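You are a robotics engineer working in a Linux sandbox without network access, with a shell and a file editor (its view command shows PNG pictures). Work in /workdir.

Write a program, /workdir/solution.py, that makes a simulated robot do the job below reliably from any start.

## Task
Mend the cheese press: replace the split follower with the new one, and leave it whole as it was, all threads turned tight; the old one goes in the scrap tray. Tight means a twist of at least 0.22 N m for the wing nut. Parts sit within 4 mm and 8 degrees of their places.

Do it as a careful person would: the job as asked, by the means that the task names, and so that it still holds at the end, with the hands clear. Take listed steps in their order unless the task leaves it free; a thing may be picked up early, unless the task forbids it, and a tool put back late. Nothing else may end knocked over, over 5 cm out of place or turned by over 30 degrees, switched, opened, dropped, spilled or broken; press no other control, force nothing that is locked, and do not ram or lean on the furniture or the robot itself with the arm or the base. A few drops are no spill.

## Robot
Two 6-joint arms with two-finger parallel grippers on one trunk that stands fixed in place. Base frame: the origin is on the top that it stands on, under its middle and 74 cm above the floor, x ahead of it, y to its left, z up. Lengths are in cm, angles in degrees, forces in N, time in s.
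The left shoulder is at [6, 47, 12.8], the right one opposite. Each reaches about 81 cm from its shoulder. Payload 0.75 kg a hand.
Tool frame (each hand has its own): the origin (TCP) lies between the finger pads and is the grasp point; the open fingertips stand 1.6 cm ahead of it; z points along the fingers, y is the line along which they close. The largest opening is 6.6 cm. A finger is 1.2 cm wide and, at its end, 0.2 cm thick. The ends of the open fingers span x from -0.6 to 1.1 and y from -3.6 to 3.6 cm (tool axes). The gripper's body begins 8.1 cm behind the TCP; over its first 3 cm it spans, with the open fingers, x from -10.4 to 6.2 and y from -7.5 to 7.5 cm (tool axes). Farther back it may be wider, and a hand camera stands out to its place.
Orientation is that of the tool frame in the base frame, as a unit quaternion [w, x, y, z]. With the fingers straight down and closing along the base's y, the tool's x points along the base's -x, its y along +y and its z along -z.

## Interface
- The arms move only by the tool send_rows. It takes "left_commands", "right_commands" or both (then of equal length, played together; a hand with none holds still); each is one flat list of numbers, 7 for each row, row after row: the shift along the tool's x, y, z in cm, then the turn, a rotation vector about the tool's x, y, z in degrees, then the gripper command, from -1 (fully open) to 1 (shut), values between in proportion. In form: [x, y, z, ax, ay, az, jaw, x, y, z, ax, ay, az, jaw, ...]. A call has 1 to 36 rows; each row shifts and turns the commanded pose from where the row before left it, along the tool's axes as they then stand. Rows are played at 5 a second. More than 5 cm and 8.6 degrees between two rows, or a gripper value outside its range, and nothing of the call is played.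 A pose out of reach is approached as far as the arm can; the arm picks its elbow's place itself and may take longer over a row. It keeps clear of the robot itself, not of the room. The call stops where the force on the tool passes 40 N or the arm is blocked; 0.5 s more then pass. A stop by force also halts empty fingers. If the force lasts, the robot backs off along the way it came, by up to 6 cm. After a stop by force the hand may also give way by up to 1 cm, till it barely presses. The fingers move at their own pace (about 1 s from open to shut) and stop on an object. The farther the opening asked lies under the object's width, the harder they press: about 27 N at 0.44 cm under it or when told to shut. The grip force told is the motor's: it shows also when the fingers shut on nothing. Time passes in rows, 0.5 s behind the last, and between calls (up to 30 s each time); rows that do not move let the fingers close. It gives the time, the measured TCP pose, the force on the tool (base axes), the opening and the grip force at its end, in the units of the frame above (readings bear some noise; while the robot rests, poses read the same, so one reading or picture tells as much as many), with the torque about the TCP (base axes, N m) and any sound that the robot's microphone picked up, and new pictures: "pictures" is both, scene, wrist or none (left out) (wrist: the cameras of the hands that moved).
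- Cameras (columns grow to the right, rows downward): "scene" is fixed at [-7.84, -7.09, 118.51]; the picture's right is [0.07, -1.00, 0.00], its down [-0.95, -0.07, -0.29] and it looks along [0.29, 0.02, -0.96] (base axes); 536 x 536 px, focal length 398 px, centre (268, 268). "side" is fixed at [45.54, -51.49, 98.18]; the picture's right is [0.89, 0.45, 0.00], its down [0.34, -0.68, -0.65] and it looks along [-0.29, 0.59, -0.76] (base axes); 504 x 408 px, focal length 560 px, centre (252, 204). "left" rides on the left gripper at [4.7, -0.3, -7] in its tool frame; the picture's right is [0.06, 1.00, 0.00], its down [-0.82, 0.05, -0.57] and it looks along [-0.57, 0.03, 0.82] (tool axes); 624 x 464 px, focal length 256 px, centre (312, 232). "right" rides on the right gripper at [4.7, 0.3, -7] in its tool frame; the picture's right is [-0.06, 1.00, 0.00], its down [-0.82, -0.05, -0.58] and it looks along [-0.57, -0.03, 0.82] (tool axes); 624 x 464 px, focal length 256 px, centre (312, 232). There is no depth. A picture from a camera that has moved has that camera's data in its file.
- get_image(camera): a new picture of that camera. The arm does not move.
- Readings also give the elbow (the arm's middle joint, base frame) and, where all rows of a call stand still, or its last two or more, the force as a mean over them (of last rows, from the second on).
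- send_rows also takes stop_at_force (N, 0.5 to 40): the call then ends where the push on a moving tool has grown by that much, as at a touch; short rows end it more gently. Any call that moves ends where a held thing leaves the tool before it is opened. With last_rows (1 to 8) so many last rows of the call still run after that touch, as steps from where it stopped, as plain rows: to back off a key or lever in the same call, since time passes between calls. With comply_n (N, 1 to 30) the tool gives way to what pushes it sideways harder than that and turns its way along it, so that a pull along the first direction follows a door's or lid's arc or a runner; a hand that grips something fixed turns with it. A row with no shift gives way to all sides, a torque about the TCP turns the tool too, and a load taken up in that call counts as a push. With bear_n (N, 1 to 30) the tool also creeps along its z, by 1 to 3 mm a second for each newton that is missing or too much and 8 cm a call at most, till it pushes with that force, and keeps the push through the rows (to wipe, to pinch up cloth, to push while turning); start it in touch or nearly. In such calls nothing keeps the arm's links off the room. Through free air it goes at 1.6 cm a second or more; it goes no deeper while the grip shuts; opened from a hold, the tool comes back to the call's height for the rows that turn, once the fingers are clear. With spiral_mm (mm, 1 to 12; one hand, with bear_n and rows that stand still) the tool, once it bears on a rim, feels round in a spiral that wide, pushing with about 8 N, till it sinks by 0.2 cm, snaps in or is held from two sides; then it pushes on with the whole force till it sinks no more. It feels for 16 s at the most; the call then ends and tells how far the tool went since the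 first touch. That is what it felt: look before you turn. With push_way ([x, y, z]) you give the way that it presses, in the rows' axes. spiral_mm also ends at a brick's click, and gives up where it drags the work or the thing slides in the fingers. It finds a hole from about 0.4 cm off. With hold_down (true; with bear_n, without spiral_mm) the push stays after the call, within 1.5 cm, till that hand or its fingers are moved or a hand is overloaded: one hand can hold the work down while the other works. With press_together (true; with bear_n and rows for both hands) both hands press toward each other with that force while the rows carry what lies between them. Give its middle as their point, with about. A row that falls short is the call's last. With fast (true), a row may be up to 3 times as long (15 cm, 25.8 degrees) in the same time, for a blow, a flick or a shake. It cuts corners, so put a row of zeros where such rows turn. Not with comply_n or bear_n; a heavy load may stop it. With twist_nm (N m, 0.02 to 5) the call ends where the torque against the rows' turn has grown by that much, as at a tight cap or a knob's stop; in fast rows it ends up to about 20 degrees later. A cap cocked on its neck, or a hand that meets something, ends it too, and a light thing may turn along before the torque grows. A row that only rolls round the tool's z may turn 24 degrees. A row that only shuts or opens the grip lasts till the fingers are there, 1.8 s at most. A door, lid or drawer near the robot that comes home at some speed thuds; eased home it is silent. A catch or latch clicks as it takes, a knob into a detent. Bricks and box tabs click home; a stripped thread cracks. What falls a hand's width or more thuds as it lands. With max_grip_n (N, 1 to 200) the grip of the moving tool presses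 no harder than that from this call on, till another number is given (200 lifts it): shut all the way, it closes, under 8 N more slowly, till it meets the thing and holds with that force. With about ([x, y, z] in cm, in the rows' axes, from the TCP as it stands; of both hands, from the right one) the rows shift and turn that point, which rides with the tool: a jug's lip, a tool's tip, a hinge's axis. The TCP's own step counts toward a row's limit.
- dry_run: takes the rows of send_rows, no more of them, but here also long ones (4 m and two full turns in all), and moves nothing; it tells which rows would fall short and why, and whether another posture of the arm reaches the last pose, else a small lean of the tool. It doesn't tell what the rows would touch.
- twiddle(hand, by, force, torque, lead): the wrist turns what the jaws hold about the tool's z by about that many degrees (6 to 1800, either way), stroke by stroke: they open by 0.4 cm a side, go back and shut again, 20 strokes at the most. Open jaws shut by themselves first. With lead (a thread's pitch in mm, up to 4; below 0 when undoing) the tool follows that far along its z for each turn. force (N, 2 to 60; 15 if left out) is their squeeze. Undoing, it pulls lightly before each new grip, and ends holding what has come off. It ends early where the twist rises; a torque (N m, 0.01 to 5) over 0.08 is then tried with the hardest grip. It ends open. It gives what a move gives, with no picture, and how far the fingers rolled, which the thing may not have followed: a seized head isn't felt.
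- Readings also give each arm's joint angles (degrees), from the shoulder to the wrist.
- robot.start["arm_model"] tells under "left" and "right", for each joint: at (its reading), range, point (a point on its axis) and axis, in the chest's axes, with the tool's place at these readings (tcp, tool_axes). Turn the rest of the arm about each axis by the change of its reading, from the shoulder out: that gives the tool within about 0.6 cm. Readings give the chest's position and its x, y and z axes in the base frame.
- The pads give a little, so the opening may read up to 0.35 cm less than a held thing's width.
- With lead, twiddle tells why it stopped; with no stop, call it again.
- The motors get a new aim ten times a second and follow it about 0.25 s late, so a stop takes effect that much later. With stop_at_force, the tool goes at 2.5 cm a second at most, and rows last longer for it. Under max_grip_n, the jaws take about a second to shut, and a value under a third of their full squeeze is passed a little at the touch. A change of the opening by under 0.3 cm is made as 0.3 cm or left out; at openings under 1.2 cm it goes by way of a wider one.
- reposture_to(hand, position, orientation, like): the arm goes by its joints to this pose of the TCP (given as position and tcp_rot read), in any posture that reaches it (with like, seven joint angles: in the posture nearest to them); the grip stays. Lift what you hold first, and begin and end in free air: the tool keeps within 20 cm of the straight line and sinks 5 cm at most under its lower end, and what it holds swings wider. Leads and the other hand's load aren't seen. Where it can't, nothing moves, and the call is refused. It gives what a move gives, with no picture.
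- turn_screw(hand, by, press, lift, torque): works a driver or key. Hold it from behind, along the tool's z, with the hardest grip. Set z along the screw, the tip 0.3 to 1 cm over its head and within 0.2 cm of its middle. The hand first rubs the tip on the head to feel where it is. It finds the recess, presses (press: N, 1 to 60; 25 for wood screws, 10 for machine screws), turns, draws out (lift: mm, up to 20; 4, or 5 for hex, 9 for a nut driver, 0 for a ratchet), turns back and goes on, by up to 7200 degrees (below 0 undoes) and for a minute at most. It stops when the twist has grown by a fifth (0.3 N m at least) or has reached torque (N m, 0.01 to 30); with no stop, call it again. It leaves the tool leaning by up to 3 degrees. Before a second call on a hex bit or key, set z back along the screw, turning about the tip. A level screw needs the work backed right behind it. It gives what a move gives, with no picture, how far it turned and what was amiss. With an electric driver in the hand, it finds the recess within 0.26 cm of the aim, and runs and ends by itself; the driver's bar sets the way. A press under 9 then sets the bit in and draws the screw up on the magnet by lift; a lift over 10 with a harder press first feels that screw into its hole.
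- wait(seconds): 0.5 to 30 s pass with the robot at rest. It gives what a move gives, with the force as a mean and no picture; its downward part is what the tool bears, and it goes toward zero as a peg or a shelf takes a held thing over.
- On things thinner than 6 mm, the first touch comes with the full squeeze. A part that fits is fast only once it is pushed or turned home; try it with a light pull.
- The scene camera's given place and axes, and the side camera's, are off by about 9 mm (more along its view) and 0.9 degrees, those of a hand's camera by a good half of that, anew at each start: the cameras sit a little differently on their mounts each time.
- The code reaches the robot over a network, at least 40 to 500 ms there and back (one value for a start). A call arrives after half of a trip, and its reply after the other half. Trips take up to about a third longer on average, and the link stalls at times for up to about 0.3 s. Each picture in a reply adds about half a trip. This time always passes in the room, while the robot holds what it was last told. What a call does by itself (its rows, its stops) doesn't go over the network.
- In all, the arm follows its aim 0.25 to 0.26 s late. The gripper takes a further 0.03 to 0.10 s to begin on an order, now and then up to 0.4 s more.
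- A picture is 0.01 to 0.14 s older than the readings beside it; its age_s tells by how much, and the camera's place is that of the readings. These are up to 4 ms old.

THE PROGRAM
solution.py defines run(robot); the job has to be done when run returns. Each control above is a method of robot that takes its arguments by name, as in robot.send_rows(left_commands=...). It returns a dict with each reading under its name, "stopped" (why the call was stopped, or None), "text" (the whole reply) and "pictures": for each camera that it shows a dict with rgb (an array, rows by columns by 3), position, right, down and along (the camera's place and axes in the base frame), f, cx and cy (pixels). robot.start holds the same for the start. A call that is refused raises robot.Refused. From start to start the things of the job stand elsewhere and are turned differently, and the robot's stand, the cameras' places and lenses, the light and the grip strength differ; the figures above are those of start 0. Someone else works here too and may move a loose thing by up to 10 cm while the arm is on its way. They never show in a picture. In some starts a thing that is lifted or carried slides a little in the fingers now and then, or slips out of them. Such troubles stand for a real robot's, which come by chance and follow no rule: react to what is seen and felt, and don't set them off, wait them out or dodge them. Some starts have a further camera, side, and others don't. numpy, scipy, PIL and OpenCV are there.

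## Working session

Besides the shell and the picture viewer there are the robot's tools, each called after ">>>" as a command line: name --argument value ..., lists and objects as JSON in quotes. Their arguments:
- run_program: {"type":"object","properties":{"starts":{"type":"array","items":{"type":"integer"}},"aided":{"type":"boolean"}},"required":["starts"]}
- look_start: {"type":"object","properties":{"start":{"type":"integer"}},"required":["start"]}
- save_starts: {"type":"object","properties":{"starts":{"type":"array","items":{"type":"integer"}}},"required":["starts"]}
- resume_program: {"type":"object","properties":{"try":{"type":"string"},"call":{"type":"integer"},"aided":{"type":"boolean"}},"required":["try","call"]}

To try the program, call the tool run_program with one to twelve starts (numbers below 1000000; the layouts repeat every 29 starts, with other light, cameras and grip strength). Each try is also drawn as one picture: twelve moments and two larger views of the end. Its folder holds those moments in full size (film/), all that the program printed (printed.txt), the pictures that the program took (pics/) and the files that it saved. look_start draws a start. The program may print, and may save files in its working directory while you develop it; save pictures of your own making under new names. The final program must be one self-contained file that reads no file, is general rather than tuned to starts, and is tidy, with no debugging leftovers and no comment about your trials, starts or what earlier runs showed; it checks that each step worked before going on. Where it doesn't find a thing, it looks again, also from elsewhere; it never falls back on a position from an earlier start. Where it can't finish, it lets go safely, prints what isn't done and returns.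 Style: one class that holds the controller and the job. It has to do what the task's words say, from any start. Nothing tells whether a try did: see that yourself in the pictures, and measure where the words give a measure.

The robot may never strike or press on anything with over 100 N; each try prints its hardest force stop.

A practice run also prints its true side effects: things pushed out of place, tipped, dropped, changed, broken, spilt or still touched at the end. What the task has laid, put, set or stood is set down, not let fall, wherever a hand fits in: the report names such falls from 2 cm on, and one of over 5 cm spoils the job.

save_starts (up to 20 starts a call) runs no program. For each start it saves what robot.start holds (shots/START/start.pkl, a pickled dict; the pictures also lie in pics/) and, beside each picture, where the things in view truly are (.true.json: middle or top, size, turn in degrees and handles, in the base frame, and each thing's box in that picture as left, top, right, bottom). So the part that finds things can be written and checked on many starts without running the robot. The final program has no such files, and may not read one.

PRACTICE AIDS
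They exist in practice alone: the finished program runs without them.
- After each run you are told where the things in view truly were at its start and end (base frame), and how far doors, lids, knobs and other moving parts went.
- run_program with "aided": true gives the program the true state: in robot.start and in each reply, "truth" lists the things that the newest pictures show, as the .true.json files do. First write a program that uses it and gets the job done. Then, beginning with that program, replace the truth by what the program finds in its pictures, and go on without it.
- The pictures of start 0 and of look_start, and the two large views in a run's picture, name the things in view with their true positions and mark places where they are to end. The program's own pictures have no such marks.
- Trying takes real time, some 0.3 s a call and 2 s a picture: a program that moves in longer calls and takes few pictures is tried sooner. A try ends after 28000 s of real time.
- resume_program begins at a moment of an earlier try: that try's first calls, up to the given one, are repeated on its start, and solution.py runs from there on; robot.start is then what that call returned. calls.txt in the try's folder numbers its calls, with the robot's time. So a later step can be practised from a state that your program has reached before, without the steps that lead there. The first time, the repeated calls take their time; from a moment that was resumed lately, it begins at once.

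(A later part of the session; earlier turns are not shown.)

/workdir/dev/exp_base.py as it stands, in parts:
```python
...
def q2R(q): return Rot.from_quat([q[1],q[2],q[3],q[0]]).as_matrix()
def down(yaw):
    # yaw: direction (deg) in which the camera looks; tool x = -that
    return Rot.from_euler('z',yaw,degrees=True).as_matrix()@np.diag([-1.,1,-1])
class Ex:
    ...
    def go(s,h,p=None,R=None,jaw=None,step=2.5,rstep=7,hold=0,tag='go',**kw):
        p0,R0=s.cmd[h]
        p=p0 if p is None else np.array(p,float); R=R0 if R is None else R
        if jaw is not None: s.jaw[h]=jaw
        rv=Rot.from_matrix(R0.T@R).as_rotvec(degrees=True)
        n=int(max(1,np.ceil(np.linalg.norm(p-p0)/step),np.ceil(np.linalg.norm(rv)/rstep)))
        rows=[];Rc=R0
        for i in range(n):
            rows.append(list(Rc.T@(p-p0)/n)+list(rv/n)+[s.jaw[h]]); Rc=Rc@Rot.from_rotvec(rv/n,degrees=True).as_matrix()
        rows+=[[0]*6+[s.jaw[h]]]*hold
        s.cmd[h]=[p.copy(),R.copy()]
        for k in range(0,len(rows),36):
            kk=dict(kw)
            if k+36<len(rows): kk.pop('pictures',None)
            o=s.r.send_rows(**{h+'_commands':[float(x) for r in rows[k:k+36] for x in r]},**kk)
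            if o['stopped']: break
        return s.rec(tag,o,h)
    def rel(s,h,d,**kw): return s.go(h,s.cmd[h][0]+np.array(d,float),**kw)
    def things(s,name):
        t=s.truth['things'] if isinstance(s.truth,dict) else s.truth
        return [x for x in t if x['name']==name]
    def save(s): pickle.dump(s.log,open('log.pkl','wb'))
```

```bash
cd /workdir; ls runs/003_start9 runs/003_start9/pics | head -40; cut -c1-190 runs/003_start9/printed.txt | sed 's/ w 6.59.*//' | head -120; head -5 runs/003_start9/calls.txt | cut -c1-200
```

```text
runs/003_start9:
calls.txt
film
film.png
log.pkl
pics
printed.txt
solution.py

runs/003_start9/pics:
000_left.json
000_left.png
000_right.json
000_right.png
000_scene.json
000_scene.png
000_side.json
000_side.png
001_left.json
001_left.png
002_left.json
002_left.png
003_left.json
003_left.png
004_left.json
004_left.png
005_left.json
005_left.png
007_left.json
007_left.png
009_left.json
009_left.png
011_left.json
011_left.png
013_left.json
013_left.png
015_left.json
015_left.png
018_left.json
018_left.png
['Refused', 'start'] ['stopped', 'text', 'clock', 'left_position', 'left_tcp_rot', 'left_wrist_force', 'left_ft_torque', 'left_gripper_width', 'left_finger_force', 'left_joint angles', 'left
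0 jaw t 1.2 p [29.05 20.26 31.5 ] p-cmd [0. 0. 0.] rot [0. 0. 0.] F [0.0, 0.6, -1.2] T [-0.25, -0.16, 0.0] w 5.0 0.0 
1 jaw t 2.3 p [29.05 20.27 31.5 ] p-cmd [0.   0.01 0.  ] rot [0. 0. 0.] F [0.1, -0.7, -0.7] T [-0.28, -0.18, -0.02] w 3.3 0.0 
2 jaw t 3.4 p [29.04 20.27 31.5 ] p-cmd [-0.01  0.01  0.  ] rot [ 0.1 -0.  -0. ] F [-2.4, 3.6, -3.1] T [-0.28, -0.2, 0.0] w 1.69 0.0 
3 jaw t 4.5 p [29.02 20.26 31.49] p-cmd [-0.03  0.   -0.01] rot [0.  0.2 0. ] F [2.9, -3.8, 4.6] T [0.31, 0.11, 0.09] w 0.0 20.1 
4 jaw t 6.5 p [29.02 20.27 31.49] p-cmd [-0.03  0.01 -0.01] rot [0.  0.2 0. ] F [-0.1, 0.6, -0.1] T [-0.25, -0.2, -0.05]
clock: 6.5
left_position: [29.02, 20.27, 31.49]
left_tcp_rot: [-0.006, 0.001, 1.0, 0.005]
left_wrist_force: [-0.1, 0.6, -0.1]
left_mean force: [0.25, -0.57, 0.31]
left_ft_torque: [-0.25, -0.2, -0.05]
left_gripper_width: 6.59
left_finger_force: 0.0
left_joint angles: [49.2, 1.9, 0.0, 71.0, 0.2, 108.1, 49.1]
left_elbow: [10.51, 41.81, 42.58]
right_position: [30.07, -47.02, 32.54]
right_tcp_rot: [-0.006, -0.001, 1.0, -0.001]
right_wrist_force: [-1.4, 0.0, -1.2]
right_mean force: [-1.65, -0.23, -1.49]
right_ft_torque: [0.0, -0.19, -0.01]
right_gripper_width: 6.59
right_finger_force: 0.1
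right_joint angles: [0.0, -19.1, 0.0, 90.8, -0.1, 109.0, -0.2]
right_elbow: [1.78, -47.01, 43.09]
left joints allow a turn about the tool's z of: [220.0, -120.0]
chest position: [-0.0, 0.01, 12.77]
chest axes: [[1.0, 0.0, 0.0], [0.0, 1.0, 0.0], [0.0, 0.0, 1.0]]
5 go t 9.0 p [ 8.51 18.38 29.8 ] p-cmd [ 0.01 -0.12 -0.2 ] rot [ 0.6 -0.3  0.2] F [1.0, -9.8, 6.5] T [0.3, 0.09, -0.04]
6 go t 10.5 p [ 8.53 18.41 29.82] p-cmd [ 0.03 -0.09 -0.18] rot [ 0.6 -0.5  0.2] F [0.8, -9.1, 5.7] T [0.17, 0.11, 0.01]
7 go t 13.1 p [16.58 28.38 29.01] p-cmd [ 0.08 -0.12  0.01] rot [ 0.2 -0.2  0.2] F [3.4, -6.7, 4.4] T [-0.19, -0.25, 0.01]
8 go t 14.6 p [16.41 20.87 23.95] p-cmd [-0.09  0.37 -0.05] rot [ 0.3 -0.2  0.2] F [-2.2, 6.3, -4.1] T [0.3, 0.13, 0.0]
9 small t 15.5 p [16.46 20.75 23.92] p-cmd [-0.19  0.25 -0.08] rot [ 0.2 -0.2  0.2] F [-2.8, 7.0, -4.2] T [0.27, 0.17, 0.01]
10 small t 16.3 p [16.62 20.7  23.95] p-cmd [-0.18  0.2  -0.05] rot [ 0.2 -0.2  0.2] F [-2.7, 6.2, -3.7] T [0.22, 0.12, 0.03]
11 small t 17.2 p [16.69 20.72 23.93] p-cmd [-0.26  0.22 -0.07] rot [ 0.2 -0.2  0.2] F [-2.8, 6.0, -4.1] T [0.19, 0.14, 0.02]
12 small t 18.0 p [16.87 20.75 23.98] p-cmd [-0.23  0.25 -0.02] rot [ 0.2 -0.2  0.2] F [-4.2, 7.3, -3.8] T [0.18, 0.08, 0.04]
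13 small t 18.9 p [17.1  20.7  23.97] p-cmd [-0.15  0.2  -0.03] rot [ 0.2 -0.2  0.2] F [-4.4, 6.8, -4.7] T [0.15, 0.07, -0.01]
14 small t 19.7 p [17.22 20.73 23.99] p-cmd [-0.18  0.23 -0.01] rot [ 0.1 -0.2  0.2] F [-2.6, 5.2, -1.9] T [0.31, 0.15, 0.03]
15 small t 20.6 p [17.23 20.72 23.99] p-cmd [-0.02  0.22 -0.01] rot [ 0.1 -0.2  0.2] F [-1.4, 3.6, -1.4] T [0.24, 0.09, -0.03]
16 small t 21.4 p [17.15 20.68 24.  ] p-cmd [0.05 0.18 0.  ] rot [ 0.  -0.3  0.3] F [-0.5, 2.0, -2.5] T [-0.09, -0.02, 0.01]
17 small t 22.2 p [17.06 20.64 24.02] p-cmd [0.11 0.14 0.02] rot [ 0.  -0.3  0.2] F [-0.9, 3.3, -2.7] T [-0.07, 0.0, -0.01]
18 small t 23.0 p [16.91 20.56 24.  ] p-cmd [0.11 0.06 0.  ] rot [ 0.  -0.3  0.2] F [1.5, -3.4, 3.1] T [0.18, 0.08, 0.0]
19 small t 23.9 p [16.74 20.52 24.  ] p-cmd [0.09 0.02 0.  ] rot [ 0.  -0.3  0.2] F [1.7, -2.8, 2.8] T [0.18, 0.12, -0.03]
20 small t 24.7 p [16.65 20.5  23.97] p-cmd [ 0.15  0.   -0.03] rot [ 0.  -0.3  0.3] F [3.1, -5.6, 5.1] T [0.15, 0.11, 0.0]
21 small t 25.6 p [16.45 20.46 23.91] p-cmd [ 0.1  -0.04 -0.09] rot [ 0.2 -0.2  0.3] F [3.7, -7.4, 5.2] T [0.18, 0.1, -0.04]
22 small t 26.4 p [16.35 20.43 23.91] p-cmd [ 0.15 -0.07 -0.09] rot [ 0.2 -0.2  0.3] F [3.3, -5.8, 3.9] T [0.07, 0.08, -0.04]
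23 small t 27.3 p [16.16 20.36 23.9 ] p-cmd [ 0.11 -0.14 -0.1 ] rot [ 0.2 -0.2  0.2] F [3.2, -7.8, 4.1] T [0.06, 0.06, -0.03]
24 small t 28.1 p [16.04 20.4  23.85] p-cmd [ 0.14 -0.1  -0.15] rot [ 0.3 -0.2  0.2] F [4.3, -8.6, 4.0] T [0.09, 0.08, 0.0]
25 small t 29.0 p [15.86 20.39 23.89] p-cmd [ 0.11 -0.11 -0.11] rot [ 0.2 -0.2  0.2] F [4.3, -8.9, 3.1] T [-0.02, 0.05, -0.01]
26 small t 29.8 p [15.78 20.41 23.9 ] p-cmd [ 0.18 -0.09 -0.1 ] rot [ 0.2 -0.2  0.3] F [3.8, -8.8, 3.5] T [-0.12, 0.04, -0.05]
27 small t 30.7 p [15.78 20.41 23.89] p-cmd [ 0.03 -0.09 -0.11] rot [ 0.2 -0.2  0.3] F [3.0, -8.1, 3.5] T [0.11, 0.1, 0.0]
28 small t 31.5 p [15.87 20.48 23.88] p-cmd [-0.03 -0.02 -0.12] rot [ 0.2 -0.2  0.2] F [1.3, -5.4, 2.1] T [0.13, 0.08, 0.04]
29 small t 32.4 p [15.96 20.51 23.87] p-cmd [-0.09  0.01 -0.13] rot [ 0.2 -0.2  0.2] F [0.7, -3.3, -1.8] T [-0.15, -0.03, 0.0]
30 small t 33.2 p [16.11 20.56 23.89] p-cmd [-0.09  0.06 -0.11] rot [ 0.2 -0.2  0.2] F [-0.1, -1.7, 0.1] T [0.18, 0.1, 0.0]
31 small t 34.1 p [16.25 20.61 23.87] p-cmd [-0.1   0.11 -0.13] rot [ 0.2 -0.2  0.2] F [-0.3, 4.4, -5.8] T [-0.15, -0.03, 0.03]
32 small t 34.9 p [16.38 20.66 23.9 ] p-cmd [-0.12  0.16 -0.1 ] rot [ 0.2 -0.3  0.2] F [-1.4, 2.6, -2.5] T [0.15, 0.08, 0.02]
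33 small t 35.8 p [16.46 20.66 23.9 ] p-cmd [-0.04  0.01 -0.1 ] rot [ 0.1 -0.2  0.2] F [0.4, -1.5, -0.5] T [0.08, 0.09, 0.01]
34 small t 36.6 p [16.49 20.68 23.9 ] p-cmd [-0.01 -0.12 -0.1 ] rot [ 0.1 -0.2  0.2] F [1.3, -7.3, 2.3] T [0.03, 0.01, 0.03]
35 small t 37.5 p [16.48 20.74 23.87] p-cmd [-0.02 -0.21 -0.13] rot [ 0.2 -0.2  0.2] F [4.0, -9.4, 3.8] T [0.02, 0.02, 0.01]
36 small t 38.3 p [16.54 20.92 23.89] p-cmd [ 0.04 -0.18 -0.11] rot [ 0.1 -0.2  0.2] F [3.2, -9.2, 3.7] T [-0.05, -0.03, 0.0]
37 small t 39.1 p [16.5  21.09 23.87] p-cmd [ 0.   -0.16 -0.13] rot [ 0.2 -0.3  0.2] F [2.9, -8.8, 3.2] T [0.01, 0.0, -0.02]
38 small t 40.0 p [16.47 21.23 23.85] p-cmd [-0.03 -0.17 -0.15] rot [ 0.2 -0.3  0.2] F [2.9, -9.2, 3.6] T [0.01, 0.01, 0.03]
39 small t 40.8 p [16.48 21.25 23.85] p-cmd [-0.02  0.   -0.15] rot [ 0.2 -0.3  0.2] F [1.5, -3.1, -0.8] T [-0.19, -0.03, -0.01]
40 small t 41.6 p [16.48 21.25 23.85] p-cmd [-0.02  0.15 -0.15] rot [ 0.2 -0.3  0.2] F [0.8, -1.2, 0.6] T [0.11, 0.06, -0.01]
41 small t 42.5 p [16.45 21.24 23.86] p-cmd [-0.05  0.29 -0.14] rot [ 0.1 -0.2  0.3] F [-1.4, 5.3, -3.8] T [0.1, 0.02, -0.08]
42 small t 43.4 p [16.47 21.14 23.88] p-cmd [-0.03  0.34 -0.12] rot [ 0.1 -0.2  0.3] F [-2.4, 7.3, -4.3] T [0.12, 0.08, -0.02]
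43 small t 44.2 p [16.49 21.03 23.9 ] p-cmd [-0.01  0.38 -0.1 ] rot [ 0.1 -0.2  0.3] F [-1.9, 7.5, -3.3] T [0.04, -0.01, 0.02]
44 small t 45.1 p [16.48 20.87 23.94] p-cmd [-0.02  0.37 -0.06] rot [ 0.1 -0.2  0.3] F [-1.2, 6.7, -4.6] T [0.04, 0.01, 0.04]
45 small t 45.9 p [16.51 20.6  23.93] p-cmd [ 0.01  0.25 -0.07] rot [ 0.1 -0.2  0.3] F [-1.0, 6.7, -4.4] T [0.04, 0.06, -0.01]
46 small t 46.8 p [16.48 20.51 23.95] p-cmd [-0.02  0.31 -0.05] rot [ 0.1 -0.2  0.3] F [-2.8, 7.9, -4.3] T [0.0, 0.01, -0.03]
47 small t 47.6 p [16.54 20.38 23.99] p-cmd [ 0.04  0.33 -0.01] rot [ 0.1 -0.2  0.3] F [-1.8, 7.6, -4.9] T [0.02, 0.02, -0.02]
48 small t 48.5 p [16.5  20.27 23.97] p-cmd [ 0.    0.37 -0.03] rot [ 0.1 -0.2  0.3] F [-2.5, 6.8, -4.6] T [-0.01, 0.02, -0.02]
49 small t 49.3 p [16.51 20.06 23.95] p-cmd [ 0.01  0.31 -0.05] rot [ 0.1 -0.2  0.3] F [-3.1, 7.1, -5.1] T [0.01, 0.02, 0.0]
50 small t 50.1 p [16.5  19.92 23.99] p-cmd [ 0.    0.32 -0.01] rot [ 0.1 -0.2  0.2] F [-2.2, 8.0, -5.7] T [0.01, -0.03, -0.03]
51 small t 51.0 p [16.51 19.89 24.  ] p-cmd [0.01 0.14 0.  ] rot [ 0.1 -0.2  0.2] F [-1.9, 4.1, -4.1] T [-0.01, 0.04, -0.02]
52 small t 51.8 p [16.51 19.89 24.01] p-cmd [ 0.01 -0.01  0.01] rot [ 0.1 -0.2  0.2] F [0.7, -3.8, 1.0] T [-0.06, -0.03, 0.01]
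53 small t 52.7 p [16.51 19.9  24.  ] p-cmd [ 0.01 -0.15  0.  ] rot [ 0.1 -0.2  0.2] F [1.4, -6.4, 1.9] T [-0.14, -0.05, -0.01]
54 small t 53.5 p [16.47 19.99 23.93] p-cmd [-0.03 -0.21 -0.07] rot [ 0.2 -0.3  0.2] F [2.4, -10.0, 3.6] T [-0.08, -0.04, 0.03]
55 small t 54.4 p [16.46 20.15 23.87] p-cmd [-0.04 -0.2  -0.13] rot [ 0.2 -0.2  0.2] F [2.7, -9.4, 3.0] T [0.04, -0.01, 0.01]
56 small t 55.4 p [16.53 20.25 23.92] p-cmd [ 0.03 -0.25 -0.08] rot [ 0.1 -0.2  0.2] F [2.6, -9.2, 2.7] T [-0.11, -0.05, -0.02]
57 small t 56.2 p [16.5  20.35 23.91] p-cmd [ 0.   -0.15 -0.24] rot [ 0.2 -0.2  0.2] F [1.9, -7.1, -0.5] T [-0.32, -0.09, 0.01]
58 small t 57.0 p [16.49 20.42 23.96] p-cmd [-0.01 -0.08 -0.34] rot [ 0.4 -0.2  0.2] F [1.3, -4.5, -2.0] T [-0.33, -0.08, 0.0]
59 small t 57.9 p [16.41 20.5  23.96] p-cmd [-0.09  0.   -0.49] rot [ 0.7 -0.1  0.2] F [-0.2, -2.6, -5.4] T [-0.28, -0.09, -0.03]
60 small t 58.7 p [16.43 20.53 24.16] p-cmd [-0.07  0.03 -0.44] rot [ 0.6 -0.1  0.2] F [0.7, -0.6, -5.2] T [-0.31, -0.1, -0.02]
61 small t 59.6 p [16.44 20.5  24.25] p-cmd [-0.06  0.   -0.5 ] rot [ 0.6 -0.1  0.2] F [0.1, -1.1, -5.8] T [-0.3, -0.13, 0.0]
62 small t 60.5 p [16.46 20.53 24.45] p-cmd [-0.04  0.03 -0.45] rot [ 0.6 -0.1  0.2] F [-0.5, -0.7, -5.2] T [-0.3, -0.11, 0.02]
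63 small t 61.3 p [16.46 20.49 24.51] p-cmd [-0.04 -0.01 -0.24] rot [ 0.6 -0.1  0.2] F [1.3, -3.7, -0.6] T [0.04, 0.02, 0.01]
64 small t 62.2 p [16.48 20.44 24.51] p-cmd [-0.02 -0.06 -0.09] rot [ 0.3 -0.2  0.2] F [1.6, -7.7, 4.4] T [0.3, 0.12, -0.02]
65 small t 63.0 p [16.5  20.4  24.52] p-cmd [ 0.   -0.1   0.07] rot [ 0.2 -0.3  0.2] F [1.9, -6.3, 5.3] T [0.29, 0.17, 0.04]
66 small t 63.8 p [16.48 20.44 24.31] p-cmd [-0.02 -0.06  0.01] rot [ 0.3 -0.2  0.2] F [1.8, -7.2, 4.1] T [0.31, 0.11, 0.01]
67 small t 64.7 p [16.49 20.41 24.13] p-cmd [-0.01 -0.09 -0.02] rot [ 0.2 -0.2  0.2] F [2.1, -6.4, 4.4] T [0.28, 0.12, 0.01]
68 small t 65.5 p [16.5  20.46 23.96] p-cmd [ 0.   -0.04 -0.04] rot [ 0.3 -0.2  0.2] F [3.2, -7.5, 4.3] T [0.29, 0.11, 0.05]
69 small t 66.4 p [16.49 20.4  23.83] p-cmd [-0.01 -0.1  -0.02] rot [ 0.2 -0.3  0.2] F [1.8, -6.9, 5.8] T [0.32, 0.14, 0.04]
70 small t 67.2 p [16.46 20.46 23.65] p-cmd [-0.04 -0.04 -0.05] rot [ 0.3 -0.2  0.2] F [2.6, -7.1, 5.2] T [0.32, 0.11, 0.03]
71 small t 68.1 p [16.48 20.44 23.57] p-cmd [-0.02 -0.06  0.02] rot [ 0.2 -0.2  0.2] F [1.9, -7.5, 5.1] T [0.31, 0.14, -0.03]
72 small t 68.9 p [16.49 20.44 23.43] p-cmd [-0.01 -0.06  0.03] rot [ 0.2 -0.2  0.2] F [2.7, -5.9, 5.0] T [0.3, 0.12, 0.0]
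73 small t 69.8 p [16.5  20.42 23.23] p-cmd [ 0.   -0.08 -0.02] rot [ 0.2 -0.2  0.2] F [2.9, -6.8, 5.0] T [0.33, 0.1, -0.01]
74 small t 70.6 p [16.5  20.42 23.1 ] p-cmd [ 0.   -0.08 -0.  ] rot [ 0.2 -0.3  0.2] F [2.2, -6.3, 4.6] T [0.29, 0.14, 0.01]
75 small t 71.5 p [16.5  20.42 23.1 ] p-cmd [ 0.   -0.08 -0.15] rot [ 0.2 -0.3  0.2] F [1.2, -2.9, -1.7] T [-0.21, -0.06, -0.03]
76 small t 72.3 p [16.48 20.47 23.11] p-cmd [-0.02 -0.03 -0.29] rot [ 0.3 -0.2  0.2] F [2.5, -4.1, -2.4] T [-0.3, -0.12, -0.03]
77 small t 73.2 p [16.44 20.54 23.12] p-cmd [-0.06  0.04 -0.43] rot [ 0.5 -0.2  0.2] F [1.1, -1.2, -5.0] T [-0.28, -0.13, -0.02]
78 small t 74.0 p [16.44 20.55 23.33] p-cmd [-0.06  0.05 -0.37] rot [ 0.5 -0.2  0.2] F [-0.2, 1.1, -6.1] T [-0.31, -0.15, 0.05]
79 small t 74.9 p [16.45 20.56 23.44] p-cmd [-0.05  0.06 -0.41] rot [ 0.5 -0.2  0.2] F [-1.3, 1.3, -5.9] T [-0.32, -0.13, 0.03]
80 small t 75.7 p [16.45 20.55 23.62] p-cmd [-0.05  0.05 -0.38] rot [ 0.4 -0.2  0.2] F [-1.0, 1.8, -6.5] T [-0.33, -0.1, 0.0]
{'stopped': None, 'text': 'left hand would fall short: row 1 (row 1: joint 5 at its end (1 is at the shoulder); short by 33.2 cm and 0.0 degrees; no clear posture reaches the last pose from 
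81 go t 79.1 p [16.52 10.77 23.86] p-cmd [ 0.02  0.27 -0.14] rot [ 0.2 -0.3  0. ] F [-2.6, 9.7, -5.0] T [-0.16, 0.0, 0.0]
82 go t 82.4 p [16.61  0.61 23.94] p-cmd [ 0.11  0.11 -0.06] rot [ 0.3 -0.3  0.2] F [-3.4, 16.9, -8.6] T [-0.3, -0.19, 0.02]
1 1.2 s send_rows
2 2.3 s send_rows
3 3.4 s send_rows
4 4.5 s send_rows
5 6.5 s send_rows
```

```bash
cd /workdir && cat > dev/mont.py <<'EOF'
import sys
from PIL import Image, ImageDraw
def mont(files,out,cols=3,scale=1.0,crop=None):
    ims=[Image.open(f).convert('RGB') for f in files]
    if crop: ims=[i.crop(crop) for i in ims]
    ims=[i.resize((int(i.width*scale),int(i.height*scale)),Image.BICUBIC) for i in ims]
    w=max(i.width for i in ims);h=max(i.height for i in ims)
    m=Image.new('RGB',(w*min(cols,len(ims)),h*((len(ims)+cols-1)//cols)))
    for k,i in enumerate(ims):
        ImageDraw.Draw(i).text((3,3),files[k].split('/')[-1],fill=(0,255,0))
        m.paste(i,(w*(k%cols),h*(k//cols)))
    m.save(out)
if __name__=='__main__':
    import glob
    d=glob.glob('/workdir/runs/'+sys.argv[1]+'*')[0]; cols=int(sys.argv[2]); sc=float(sys.argv[3]); crop=eval(sys.argv[4])
    fs=[]
    for a in sys.argv[5:]:
        g=sorted(glob.glob(f'{d}/pics/{a if "_" in a else "%03d_"%int(a)}*.png'))
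        fs+=g[:1]
    mont(fs,'/tmp/a.png',cols,sc,crop)
EOF
python3 dev/mont.py 003 3 1 None 4 6 8 9 83_left 083_left 084_left; ls runs/003_start9/pics | grep png | tr '\n' ' '
```

```text
000_left.png 000_right.png 000_scene.png 000_side.png 001_left.png 002_left.png 003_left.png 004_left.png 005_left.png 007_left.png 009_left.png 011_left.png 013_left.png 015_left.png 018_left.png 020_left.png 022_left.png 025_left.png 027_left.png 029_left.png 032_left.png 034_left.png 036_left.png 039_left.png 041_left.png 043_left.png 046_left.png 048_left.png 050_left.png 053_left.png 055_left.png 057_left.png 060_left.png 062_left.png 064_left.png 067_left.png 069_left.png 071_left.png 074_left.png 076_left.png 078_left.png 081_left.png 083_left.png 085_left.png 088_left.png 090_left.png 092_left.png 095_left.png 097_left.png 097_scene.png 098_left.png 098_scene.png 
```

View /tmp/a.png

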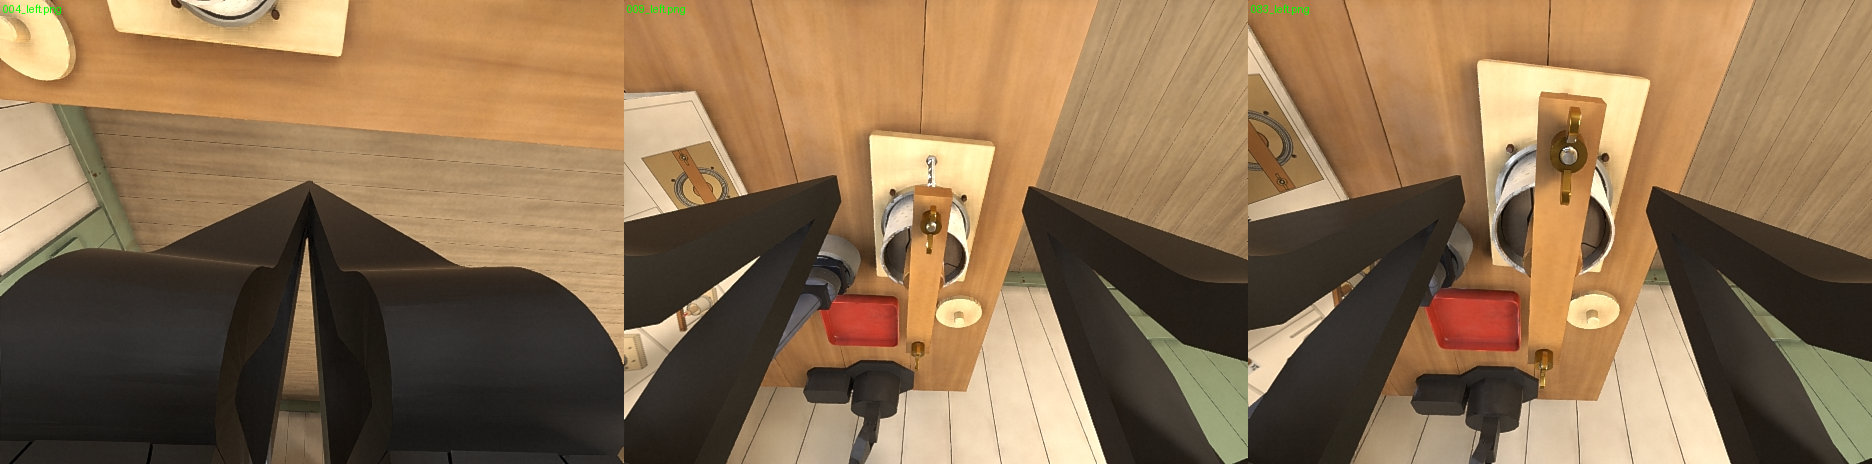

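```bash
cd /workdir && cat > dev/lv.py <<'EOF'
import sys,glob,pickle,numpy as np,cv2
def load(run):
    d=sorted(glob.glob('/workdir/runs/'+run+'*'))[0]
    return pickle.load(open(d+'/log.pkl','rb'))
def grid(ims,cols,out='/tmp/a.png'):
    w=max(i.shape[1] for i in ims);h=max(i.shape[0] for i in ims)
    m=np.zeros((h*((len(ims)+cols-1)//cols),w*min(cols,len(ims)),3),np.uint8)
    for k,i in enumerate(ims): m[h*(k//cols):h*(k//cols)+i.shape[0],w*(k%cols):w*(k%cols)+i.shape[1]]=i
    cv2.imwrite(out,m[...,::-1])
def zoom(im,sc=1,crop=None,txt=None):
    if crop: im=im[crop[1]:crop[3],crop[0]:crop[2]]
    im=cv2.resize(np.ascontiguousarray(im),None,fx=sc,fy=sc,interpolation=cv2.INTER_CUBIC if sc>=1 else cv2.INTER_AREA)
    if txt: cv2.putText(im,txt,(3,12),0,0.45,(0,255,0),1)
    return im
def proj(p,X):
    R=np.array([p['right'],p['down'],p['along']]);c=(np.asarray(X,float)-p['position'])@R.T
    return c[...,:2]/c[...,2:]*p['f']+[p['cx'],p['cy']]
if __name__=='__main__':
    L=load(sys.argv[1]);cols=int(sys.argv[2]); sc=float(sys.argv[3]); crop=eval(sys.argv[4]);ims=[]
    for a in sys.argv[5:]:
        i,*c=a.split(':');P=L[int(i)][1]['pictures']
        c=c[0] if c else [k for k in P if k in('left','right')][0]
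        ims.append(zoom(P[c]['rgb'],sc,crop,a+' '+L[int(i)][0]))
    grid(ims,cols)
EOF
cd dev; python3 -c "
from lv import *
L=load('003')
print(L[8][1]['truth'][0], L[8][1]['pictures']['left'].keys())
ims=[]
for i in (8,81):
    p=L[i][1]['pictures']['left'];im=zoom(p['rgb'],2)
    a=np.radians(89.1);R=np.array([[np.cos(a),-np.sin(a),0],[np.sin(a),np.cos(a),0],[0,0,1]])
    X=np.array([[12.5,8,3],[12.5,-8,3],[-12.5,8,3],[-12.5,-8,3],[10,0,18.5],[-10,0,18.5]])@R.T+[16.55,10.5,0]
    for u in proj(p,X): cv2.circle(im,tuple((u*2).astype(int)),3,(0,255,0),-1)
    ims.append(im[:850,250:1000])
grid(ims,2)
"
```

```text
{'name': 'press base', 'centre': [16.5, 10.5, 9.3], 'size': [25.0, 16.0, 18.5], 'yaw': 89.0, 'tilt': 0, 'foot_top_z': [0.0, 18.5]} dict_keys(['position', 'right', 'down', 'along', 'f', 'cx', 'cy', 'age_s', 'rgb'])
```

View /tmp/a.png

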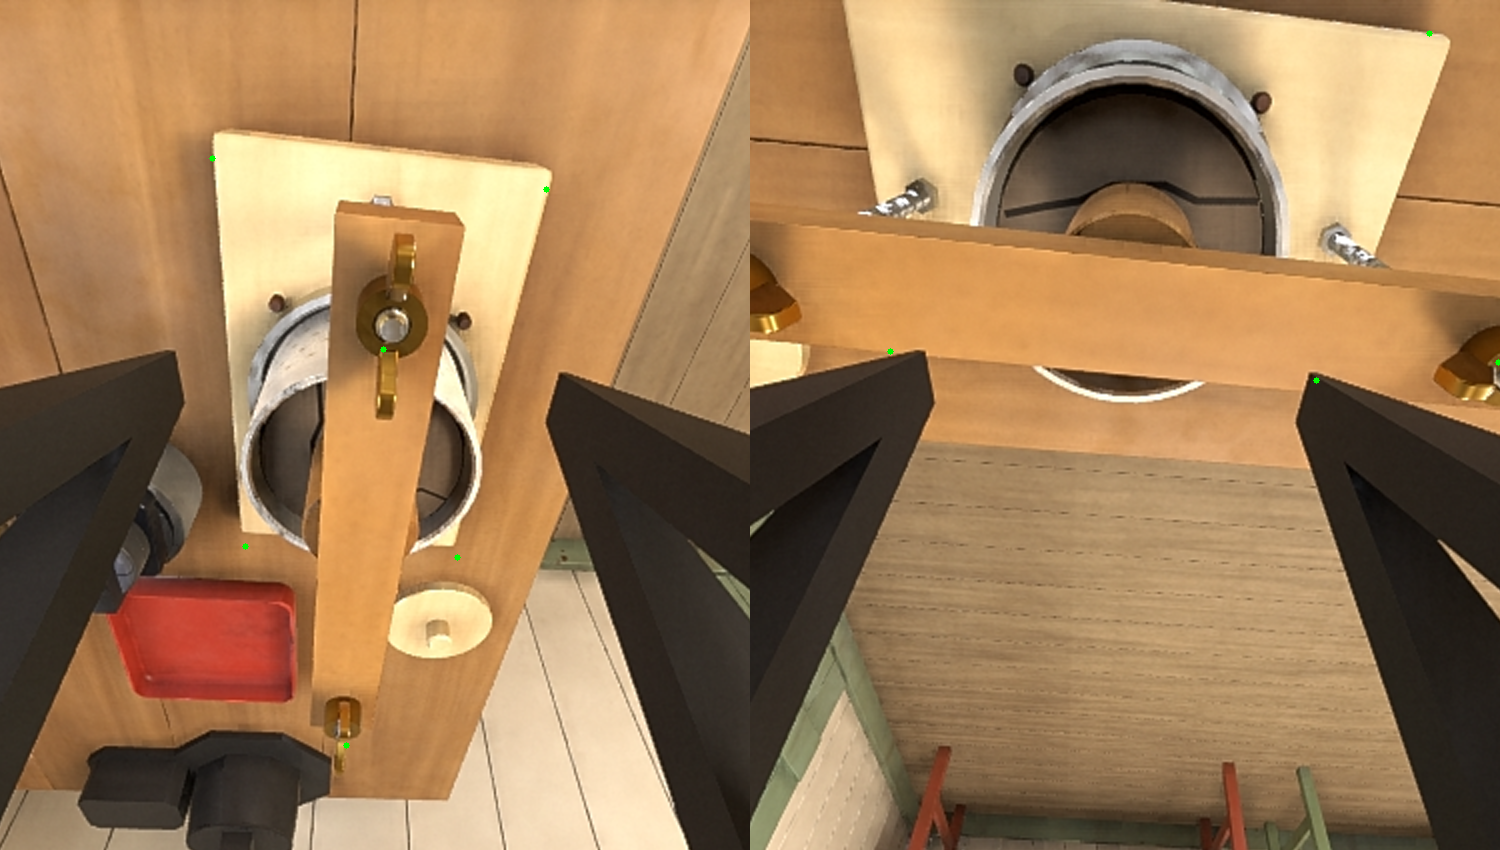

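```bash
cd /workdir/dev; python3 -c "
from lv import *
L=load('003')
g=lambda i:L[i][1]['pictures']['left']['rgb']
gam=lambda im:(255*(im/255.)**0.6).astype(np.uint8)
side=pickle.load(open('../shots/2/start.pkl','rb'))['pictures']['side']
u=proj(side,[19,5.5,9]).astype(int)
ims=[zoom(gam(g(8)),5,(270,100,370,220)),zoom(gam(g(82)),5,(270,100,370,220)),zoom(gam(g(81)),5,(460,130,580,250)),zoom(gam(g(0)),5,(170,160,270,260)),zoom(gam(g(0)),5,(355,160,455,260)),zoom(side['rgb'],3,(u[0]-100,u[1]-83,u[0]+100,u[1]+83))]
grid(ims,3)
"
```

```text
(no output)
```

View /tmp/a.png

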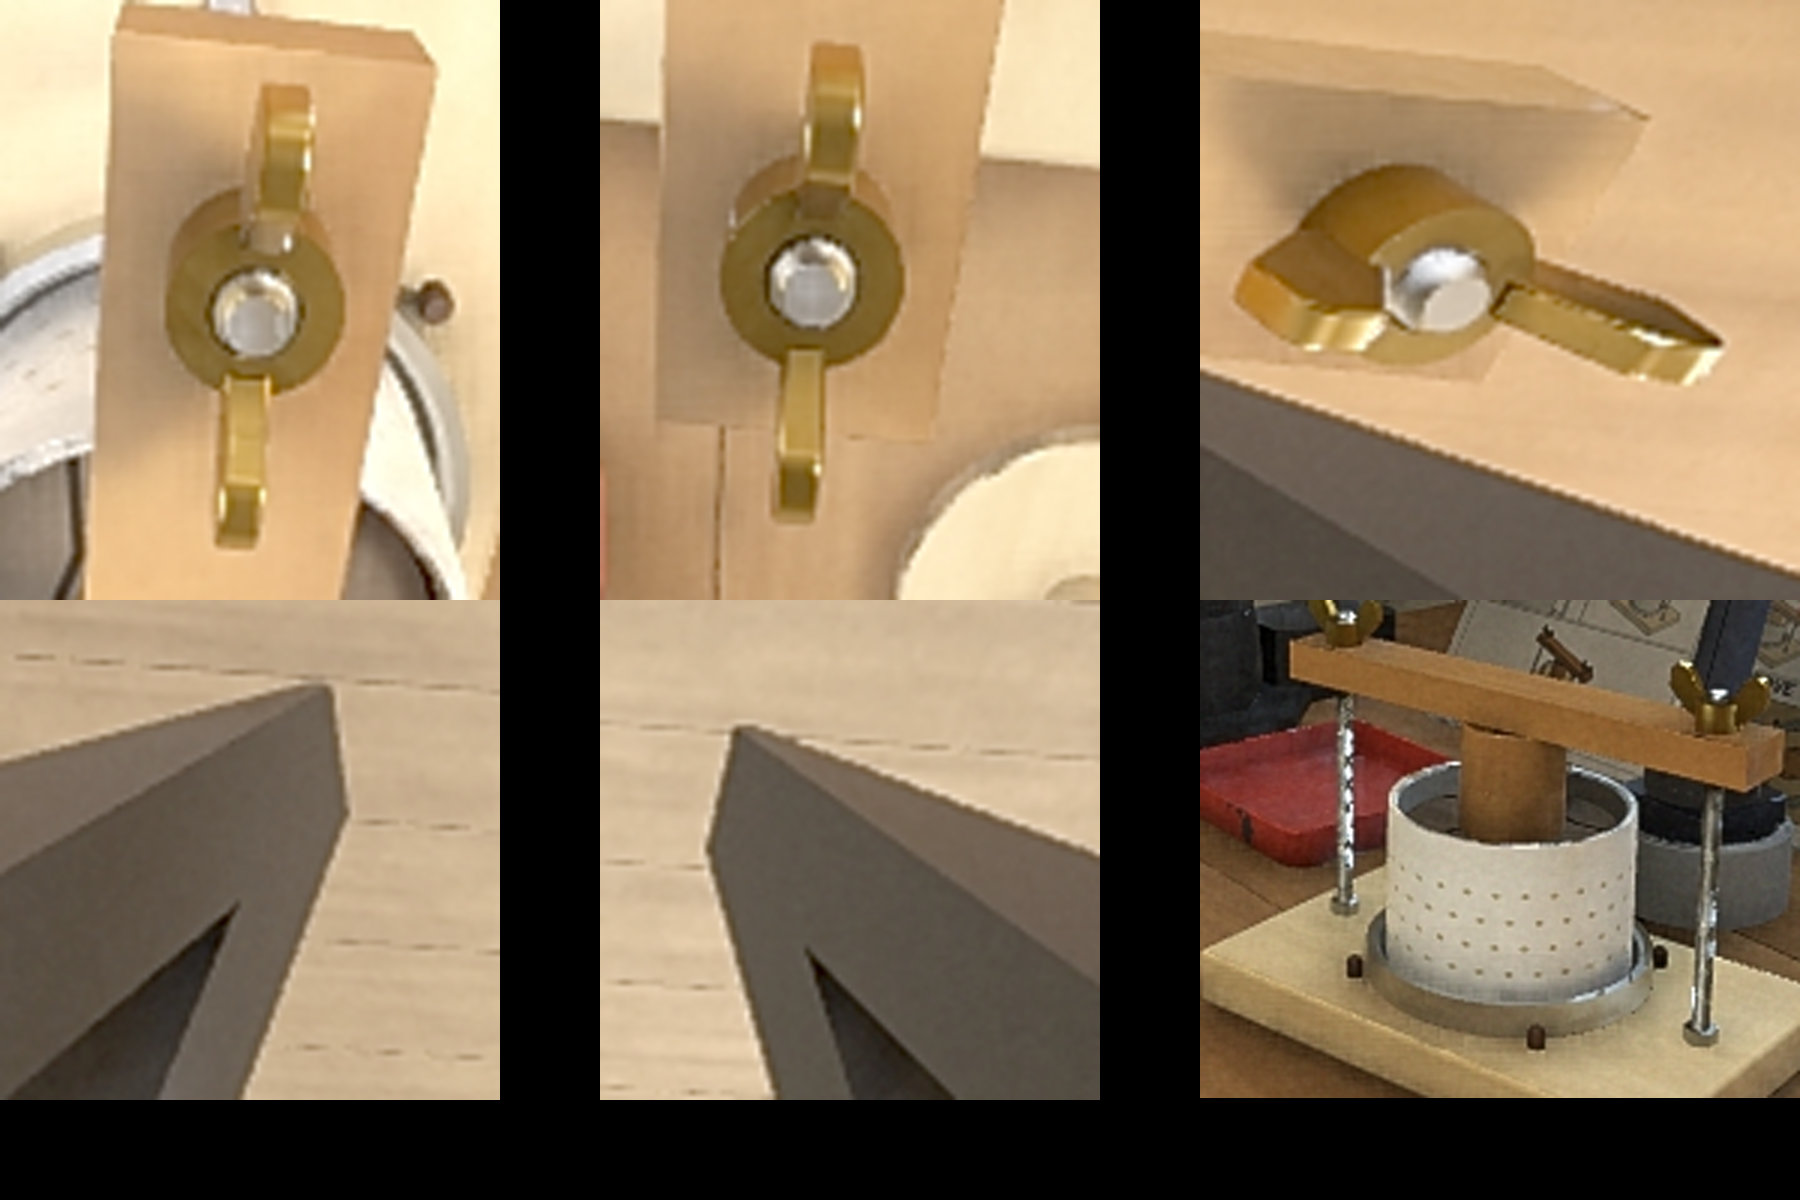

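```bash
cd /workdir/dev; cat > fing0.py <<'EOF'
from lv import *
from exp_base import *
from scipy.ndimage import map_coordinates
from scipy.optimize import least_squares
def mount(o,h):
    p=o['pictures'][h];R=q2R(o[h+'_tcp_rot']);C=np.array([p['right'],p['down'],p['along']]).T
    return R.T@C,R.T@(p['position']-np.array(o[h+'_position']))
def fitline(g,a,b,sgn,rng=6):
    a=np.array(a,float);b=np.array(b,float)
    for rng in (rng,3):
        t=(b-a)/np.linalg.norm(b-a);n=sgn*np.array([t[1],-t[0]])
        s=np.arange(-rng,rng+.1,.25);P=a+np.linspace(0,1,20)[:,None]*(b-a)
        Q=P[:,None]+s[None,:,None]*n
        v=map_coordinates(g,[Q[...,1],Q[...,0]],order=3);d=np.gradient(v,axis=1)
        k=d.argmax(1);E=P+s[k][:,None]*n
        vx,vy,x,y=cv2.fitLine(E.astype(np.float32),cv2.DIST_L1,0,.01,.01).ravel()
        t=np.array([vx,vy]);c=np.array([x,y]);a=c+t*((a-c)@t);b=c+t*((b-c)@t)
    return np.cross([*a,1],[*b,1])
def fingers(rgb):
    g=cv2.GaussianBlur(rgb.astype(np.float32).mean(2),(0,0),.6)
    m=cv2.morphologyEx((g<70).astype(np.uint8),cv2.MORPH_OPEN,np.ones((3,3),np.uint8))
    n,lab,st,_=cv2.connectedComponentsWithStats(m);big=np.isin(lab,[i for i in range(1,n) if st[i,4]>8000])
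    out=[]
    for s in(1,-1):
        ys,xs=np.nonzero(big[140:250]); ys=ys+140
        k=(xs<305)&(xs>150) if s==1 else (xs>320)&(xs<480)
        xs,ys=xs[k],ys[k];i=np.argmax(s*xs*.7-ys);c=np.array([xs[i],ys[i]])
        top=fitline(g,c+[-s*70,20],c+[-s*10,3],s,9);tip=fitline(g,c+[s*1,5],c+[s*4,21],s)
        far=fitline(g,c+[-s*0,35],c+[-s*30,110],s,10)
        x=lambda l,m:(lambda v:v[:2]/v[2])(np.cross(l,m))
        c1=x(top,tip);c2=x(tip,far)
        out.append([c1,c2,x(far,[0,1,-(c2[1]+80)]),x(top,[1,0,-(c1[0]-s*70)])])
    return np.array(out)
if __name__=='__main__':
    np.set_printoptions(precision=2,suppress=True,linewidth=170)
    A=[]
    for i in range(29):
        s=pickle.load(open(f'../shots/{i}/start.pkl','rb'))
        for h in('left','right'):
            try: F=fingers(s['pictures'][h]['rgb'])
            except Exception as e: continue
            Rm,tm=mount(s,h)
            rays=np.concatenate([(F-[312,232])/255.8,np.ones((2,4,1))],2)@Rm.T
            # corners, triangulated from the two fingers 6.59 apart, relative to camera
            r=rays/rays[...,2:]
            z=6.59/(r[1,:2,1]-r[0,:2,1]);X=(r[0,:2]+r[1,:2])/2*z[:,None]+tm
            A.append(np.r_[X.ravel(),(r[0,:2,0]-r[1,:2,0])*z])
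            if i<6: print(i,h,A[-1],tm)
    A=np.array(A);print(np.median(A,0),1.48*np.median(abs(A-np.median(A,0)),0));D=A[:,3:6]-A[:,:3];print(np.median(D,0),1.48*np.median(abs(D-np.median(D,0)),0))
    L=load('003')
    for i in (4,0,1,8):
        o=L[i][1];F=fingers(o['pictures']['left']['rgb']);print(o['left_gripper_width'],F[:,:2].ravel())
    o=L[8][1];Rm,tm=mount(o,'left');F=fingers(L[4][1]['pictures']['left']['rgb'])
    rays=np.concatenate([(F-[312,232])/255.8,np.ones((2,4,1))],2)@Rm.T;r=rays/rays[...,2:]
    z=6.59/(r[1,:2,1]-r[0,:2,1]);X=(r[0,:2]+r[1,:2])/2*z[:,None];print('tips rel cam',X,X+tm)
    a=np.radians(89.1);R=Rot.from_euler('z',a).as_matrix()
    W=np.array([[12.5,8,3],[12.5,-8,3],[-12.5,8,3],[-12.5,-8,3],[10,0,18.5],[-10,0,18.5]])@R.T+[16.55,10.5,0]
    U=np.array([(232,66.5),(401.5,84),(246,266),(353,273),(321.2,163.5),(296.5,364)])
    K=np.array([[255.8,0,312],[0,255.8,232],[0,0,1]])
    _,rv,tv=cv2.solvePnP(W,U,K,None,flags=cv2.SOLVEPNP_SQPNP);Rc=cv2.Rodrigues(rv)[0].T;pc=-Rc@tv.ravel()
    print(cv2.projectPoints(W,rv,tv,K,None)[0][:,0]-U)
    Rt=Rc@Rm.T;print('tip true',pc+Rt@X.mean(0),'read',o['left_position'],Rot.from_matrix(Rt@q2R(o['left_tcp_rot']).T).as_rotvec(degrees=True))
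EOF
python3 fing0.py
```

```text
0 left [ 0.93 -0.44  1.77 -0.12 -0.43  1.78 -0.02 -0.02] [ 4.77 -0.32 -6.92]
0 right [ 0.36  0.54  1.87 -0.71  0.54  1.89 -0.01  0.01] [ 4.59  0.23 -7.04]
1 left [ 1.41 -0.06  0.11  0.36 -0.07  0.1   0.09  0.08] [ 4.76 -0.27 -6.93]
1 right [ 1.44  0.19  1.4   0.41  0.18  1.4   0.01 -0.  ] [ 4.64  0.15 -7.02]
2 left [ 0.46 -0.34  1.32 -0.61 -0.34  1.37  0.02  0.01] [ 4.72 -0.25 -6.94]
2 right [ 0.88 -0.2   1.45 -0.18 -0.21  1.46 -0.   -0.03] [ 4.85  0.23 -7.04]
3 left [ 0.69  0.07  1.68 -0.36  0.07  1.69  0.05  0.03] [ 4.76 -0.27 -6.96]
3 right [ 0.86 -0.48  1.98 -0.16 -0.5   2.01  0.01  0.03] [ 4.64  0.22 -7.01]
4 left [ 0.96 -0.27  1.94  0.44 -0.27  1.95  0.03 -0.98] [ 4.77 -0.33 -6.91]
4 right [ 1.1   0.64  1.39  0.06  0.64  1.39 -0.02 -0.02] [ 4.61  0.4  -7.02]
5 left [ 2.04  0.42  2.72  1.44  0.43  2.71 -1.84 -0.69] [ 4.7  -0.24 -6.91]
5 right [ 0.62 -0.39  2.72 -0.43 -0.2   2.25  0.63  0.75] [ 4.88  0.28 -7.01]
[ 0.97 -0.06  1.64 -0.09 -0.08  1.68  0.01  0.  ] [0.47 0.39 0.5  0.48 0.38 0.51 0.05 0.05]
[-1.05 -0.    0.01] [0.02 0.02 0.02]
6.59 [211.89 173.7  217.01 201.02 404.57 184.55 397.2  210.44]
5.0 [235.84 174.73 239.19 202.4  381.5  183.18 375.62 209.51]
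3.3 [260.81 176.06 262.91 203.41 356.93 181.7  351.13 218.58]
6.59 [211.87 173.63 217.01 201.01 404.54 184.57 397.2  210.44]
tips rel cam [[-3.55  0.15  8.19]
 [-4.59  0.16  8.2 ]] [[ 1.15 -0.16  1.25]
 [ 0.11 -0.15  1.26]]
[[-0.62 -0.27]
 [ 0.34  1.04]
 [ 0.42 -0.19]
 [-0.28 -0.3 ]
 [-0.49 -1.28]
 [ 0.3   0.65]]
tip true [16.1  20.93 22.75] read [16.41, 20.87, 23.95] [-1.05 -0.1   0.84]
```

```bash
cd /workdir && cat >> dev/exp_base.py <<'EOF'
    def settle(s,h,p,n=3,tol=0.06):
        for i in range(n):
            d=np.array(p)-s.last[h+'_position']
            if np.linalg.norm(d)<tol: break
            s.rel(h,d,tag='settle')
    def near(s,name,p):
        x=min(s.things(name),key=lambda x:np.linalg.norm(np.array(x['centre'])[:2]-np.array(p)[:2]))
        print('     ',name,x['centre'],'yaw',x['yaw'],'tilt',x['tilt'],x['foot_top_z'],'| base',s.things('press base')[0]['centre'],s.things('press base')[0]['yaw'])
        return x
    def extra(s,o):
        for l in o['text'].split('\n'):
            if not l.startswith(('left_','right_','chest','clock')): print('      >',l[:300])
EOF
cat > dev/e2.py <<'EOF'
def run(robot):
    e=Ex(robot);h='left'
    try:
        N=np.array([16.72,20.5,19.6]);P=N-[-0.31,-0.36,0.42]
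        C=Rot.from_rotvec([1.05-.3,0.1+.2,-0.84],degrees=True).as_matrix()
        e.go(h,P+[0,0,8],C@down(-90));e.go(h,P+[0,0,4],C@down(-180.9),pictures='wrist')
        e.go(h,P,step=1);e.settle(h,P);e.go(h,pictures='wrist')
        for k in range(30):
            e.go(h,jaw=1,tag='shut',**({'pictures':'wrist'} if k%4==0 else {}))
            for a in (-170,-90,-1) if k==0 else (-1,):
                o=e.go(h,R=C@down(a),rstep=20,tag='turn',**({'pictures':'wrist'} if k%4==0 else {}));x=e.near('wing nut',N)
                if k<2: e.extra(o)
            if x['foot_top_z'][0]>18.25: break
            e.go(h,jaw=-1,tag='open')
            e.go(h,[*e.cmd[h][0][:2],P[2]+x['foot_top_z'][0]-17+.2],C@down(-180.9),rstep=8.5,tag='back')
    finally: e.save()
EOF
cat dev/exp_base.py dev/e2.py > solution.py
```

```text
(no output)
```

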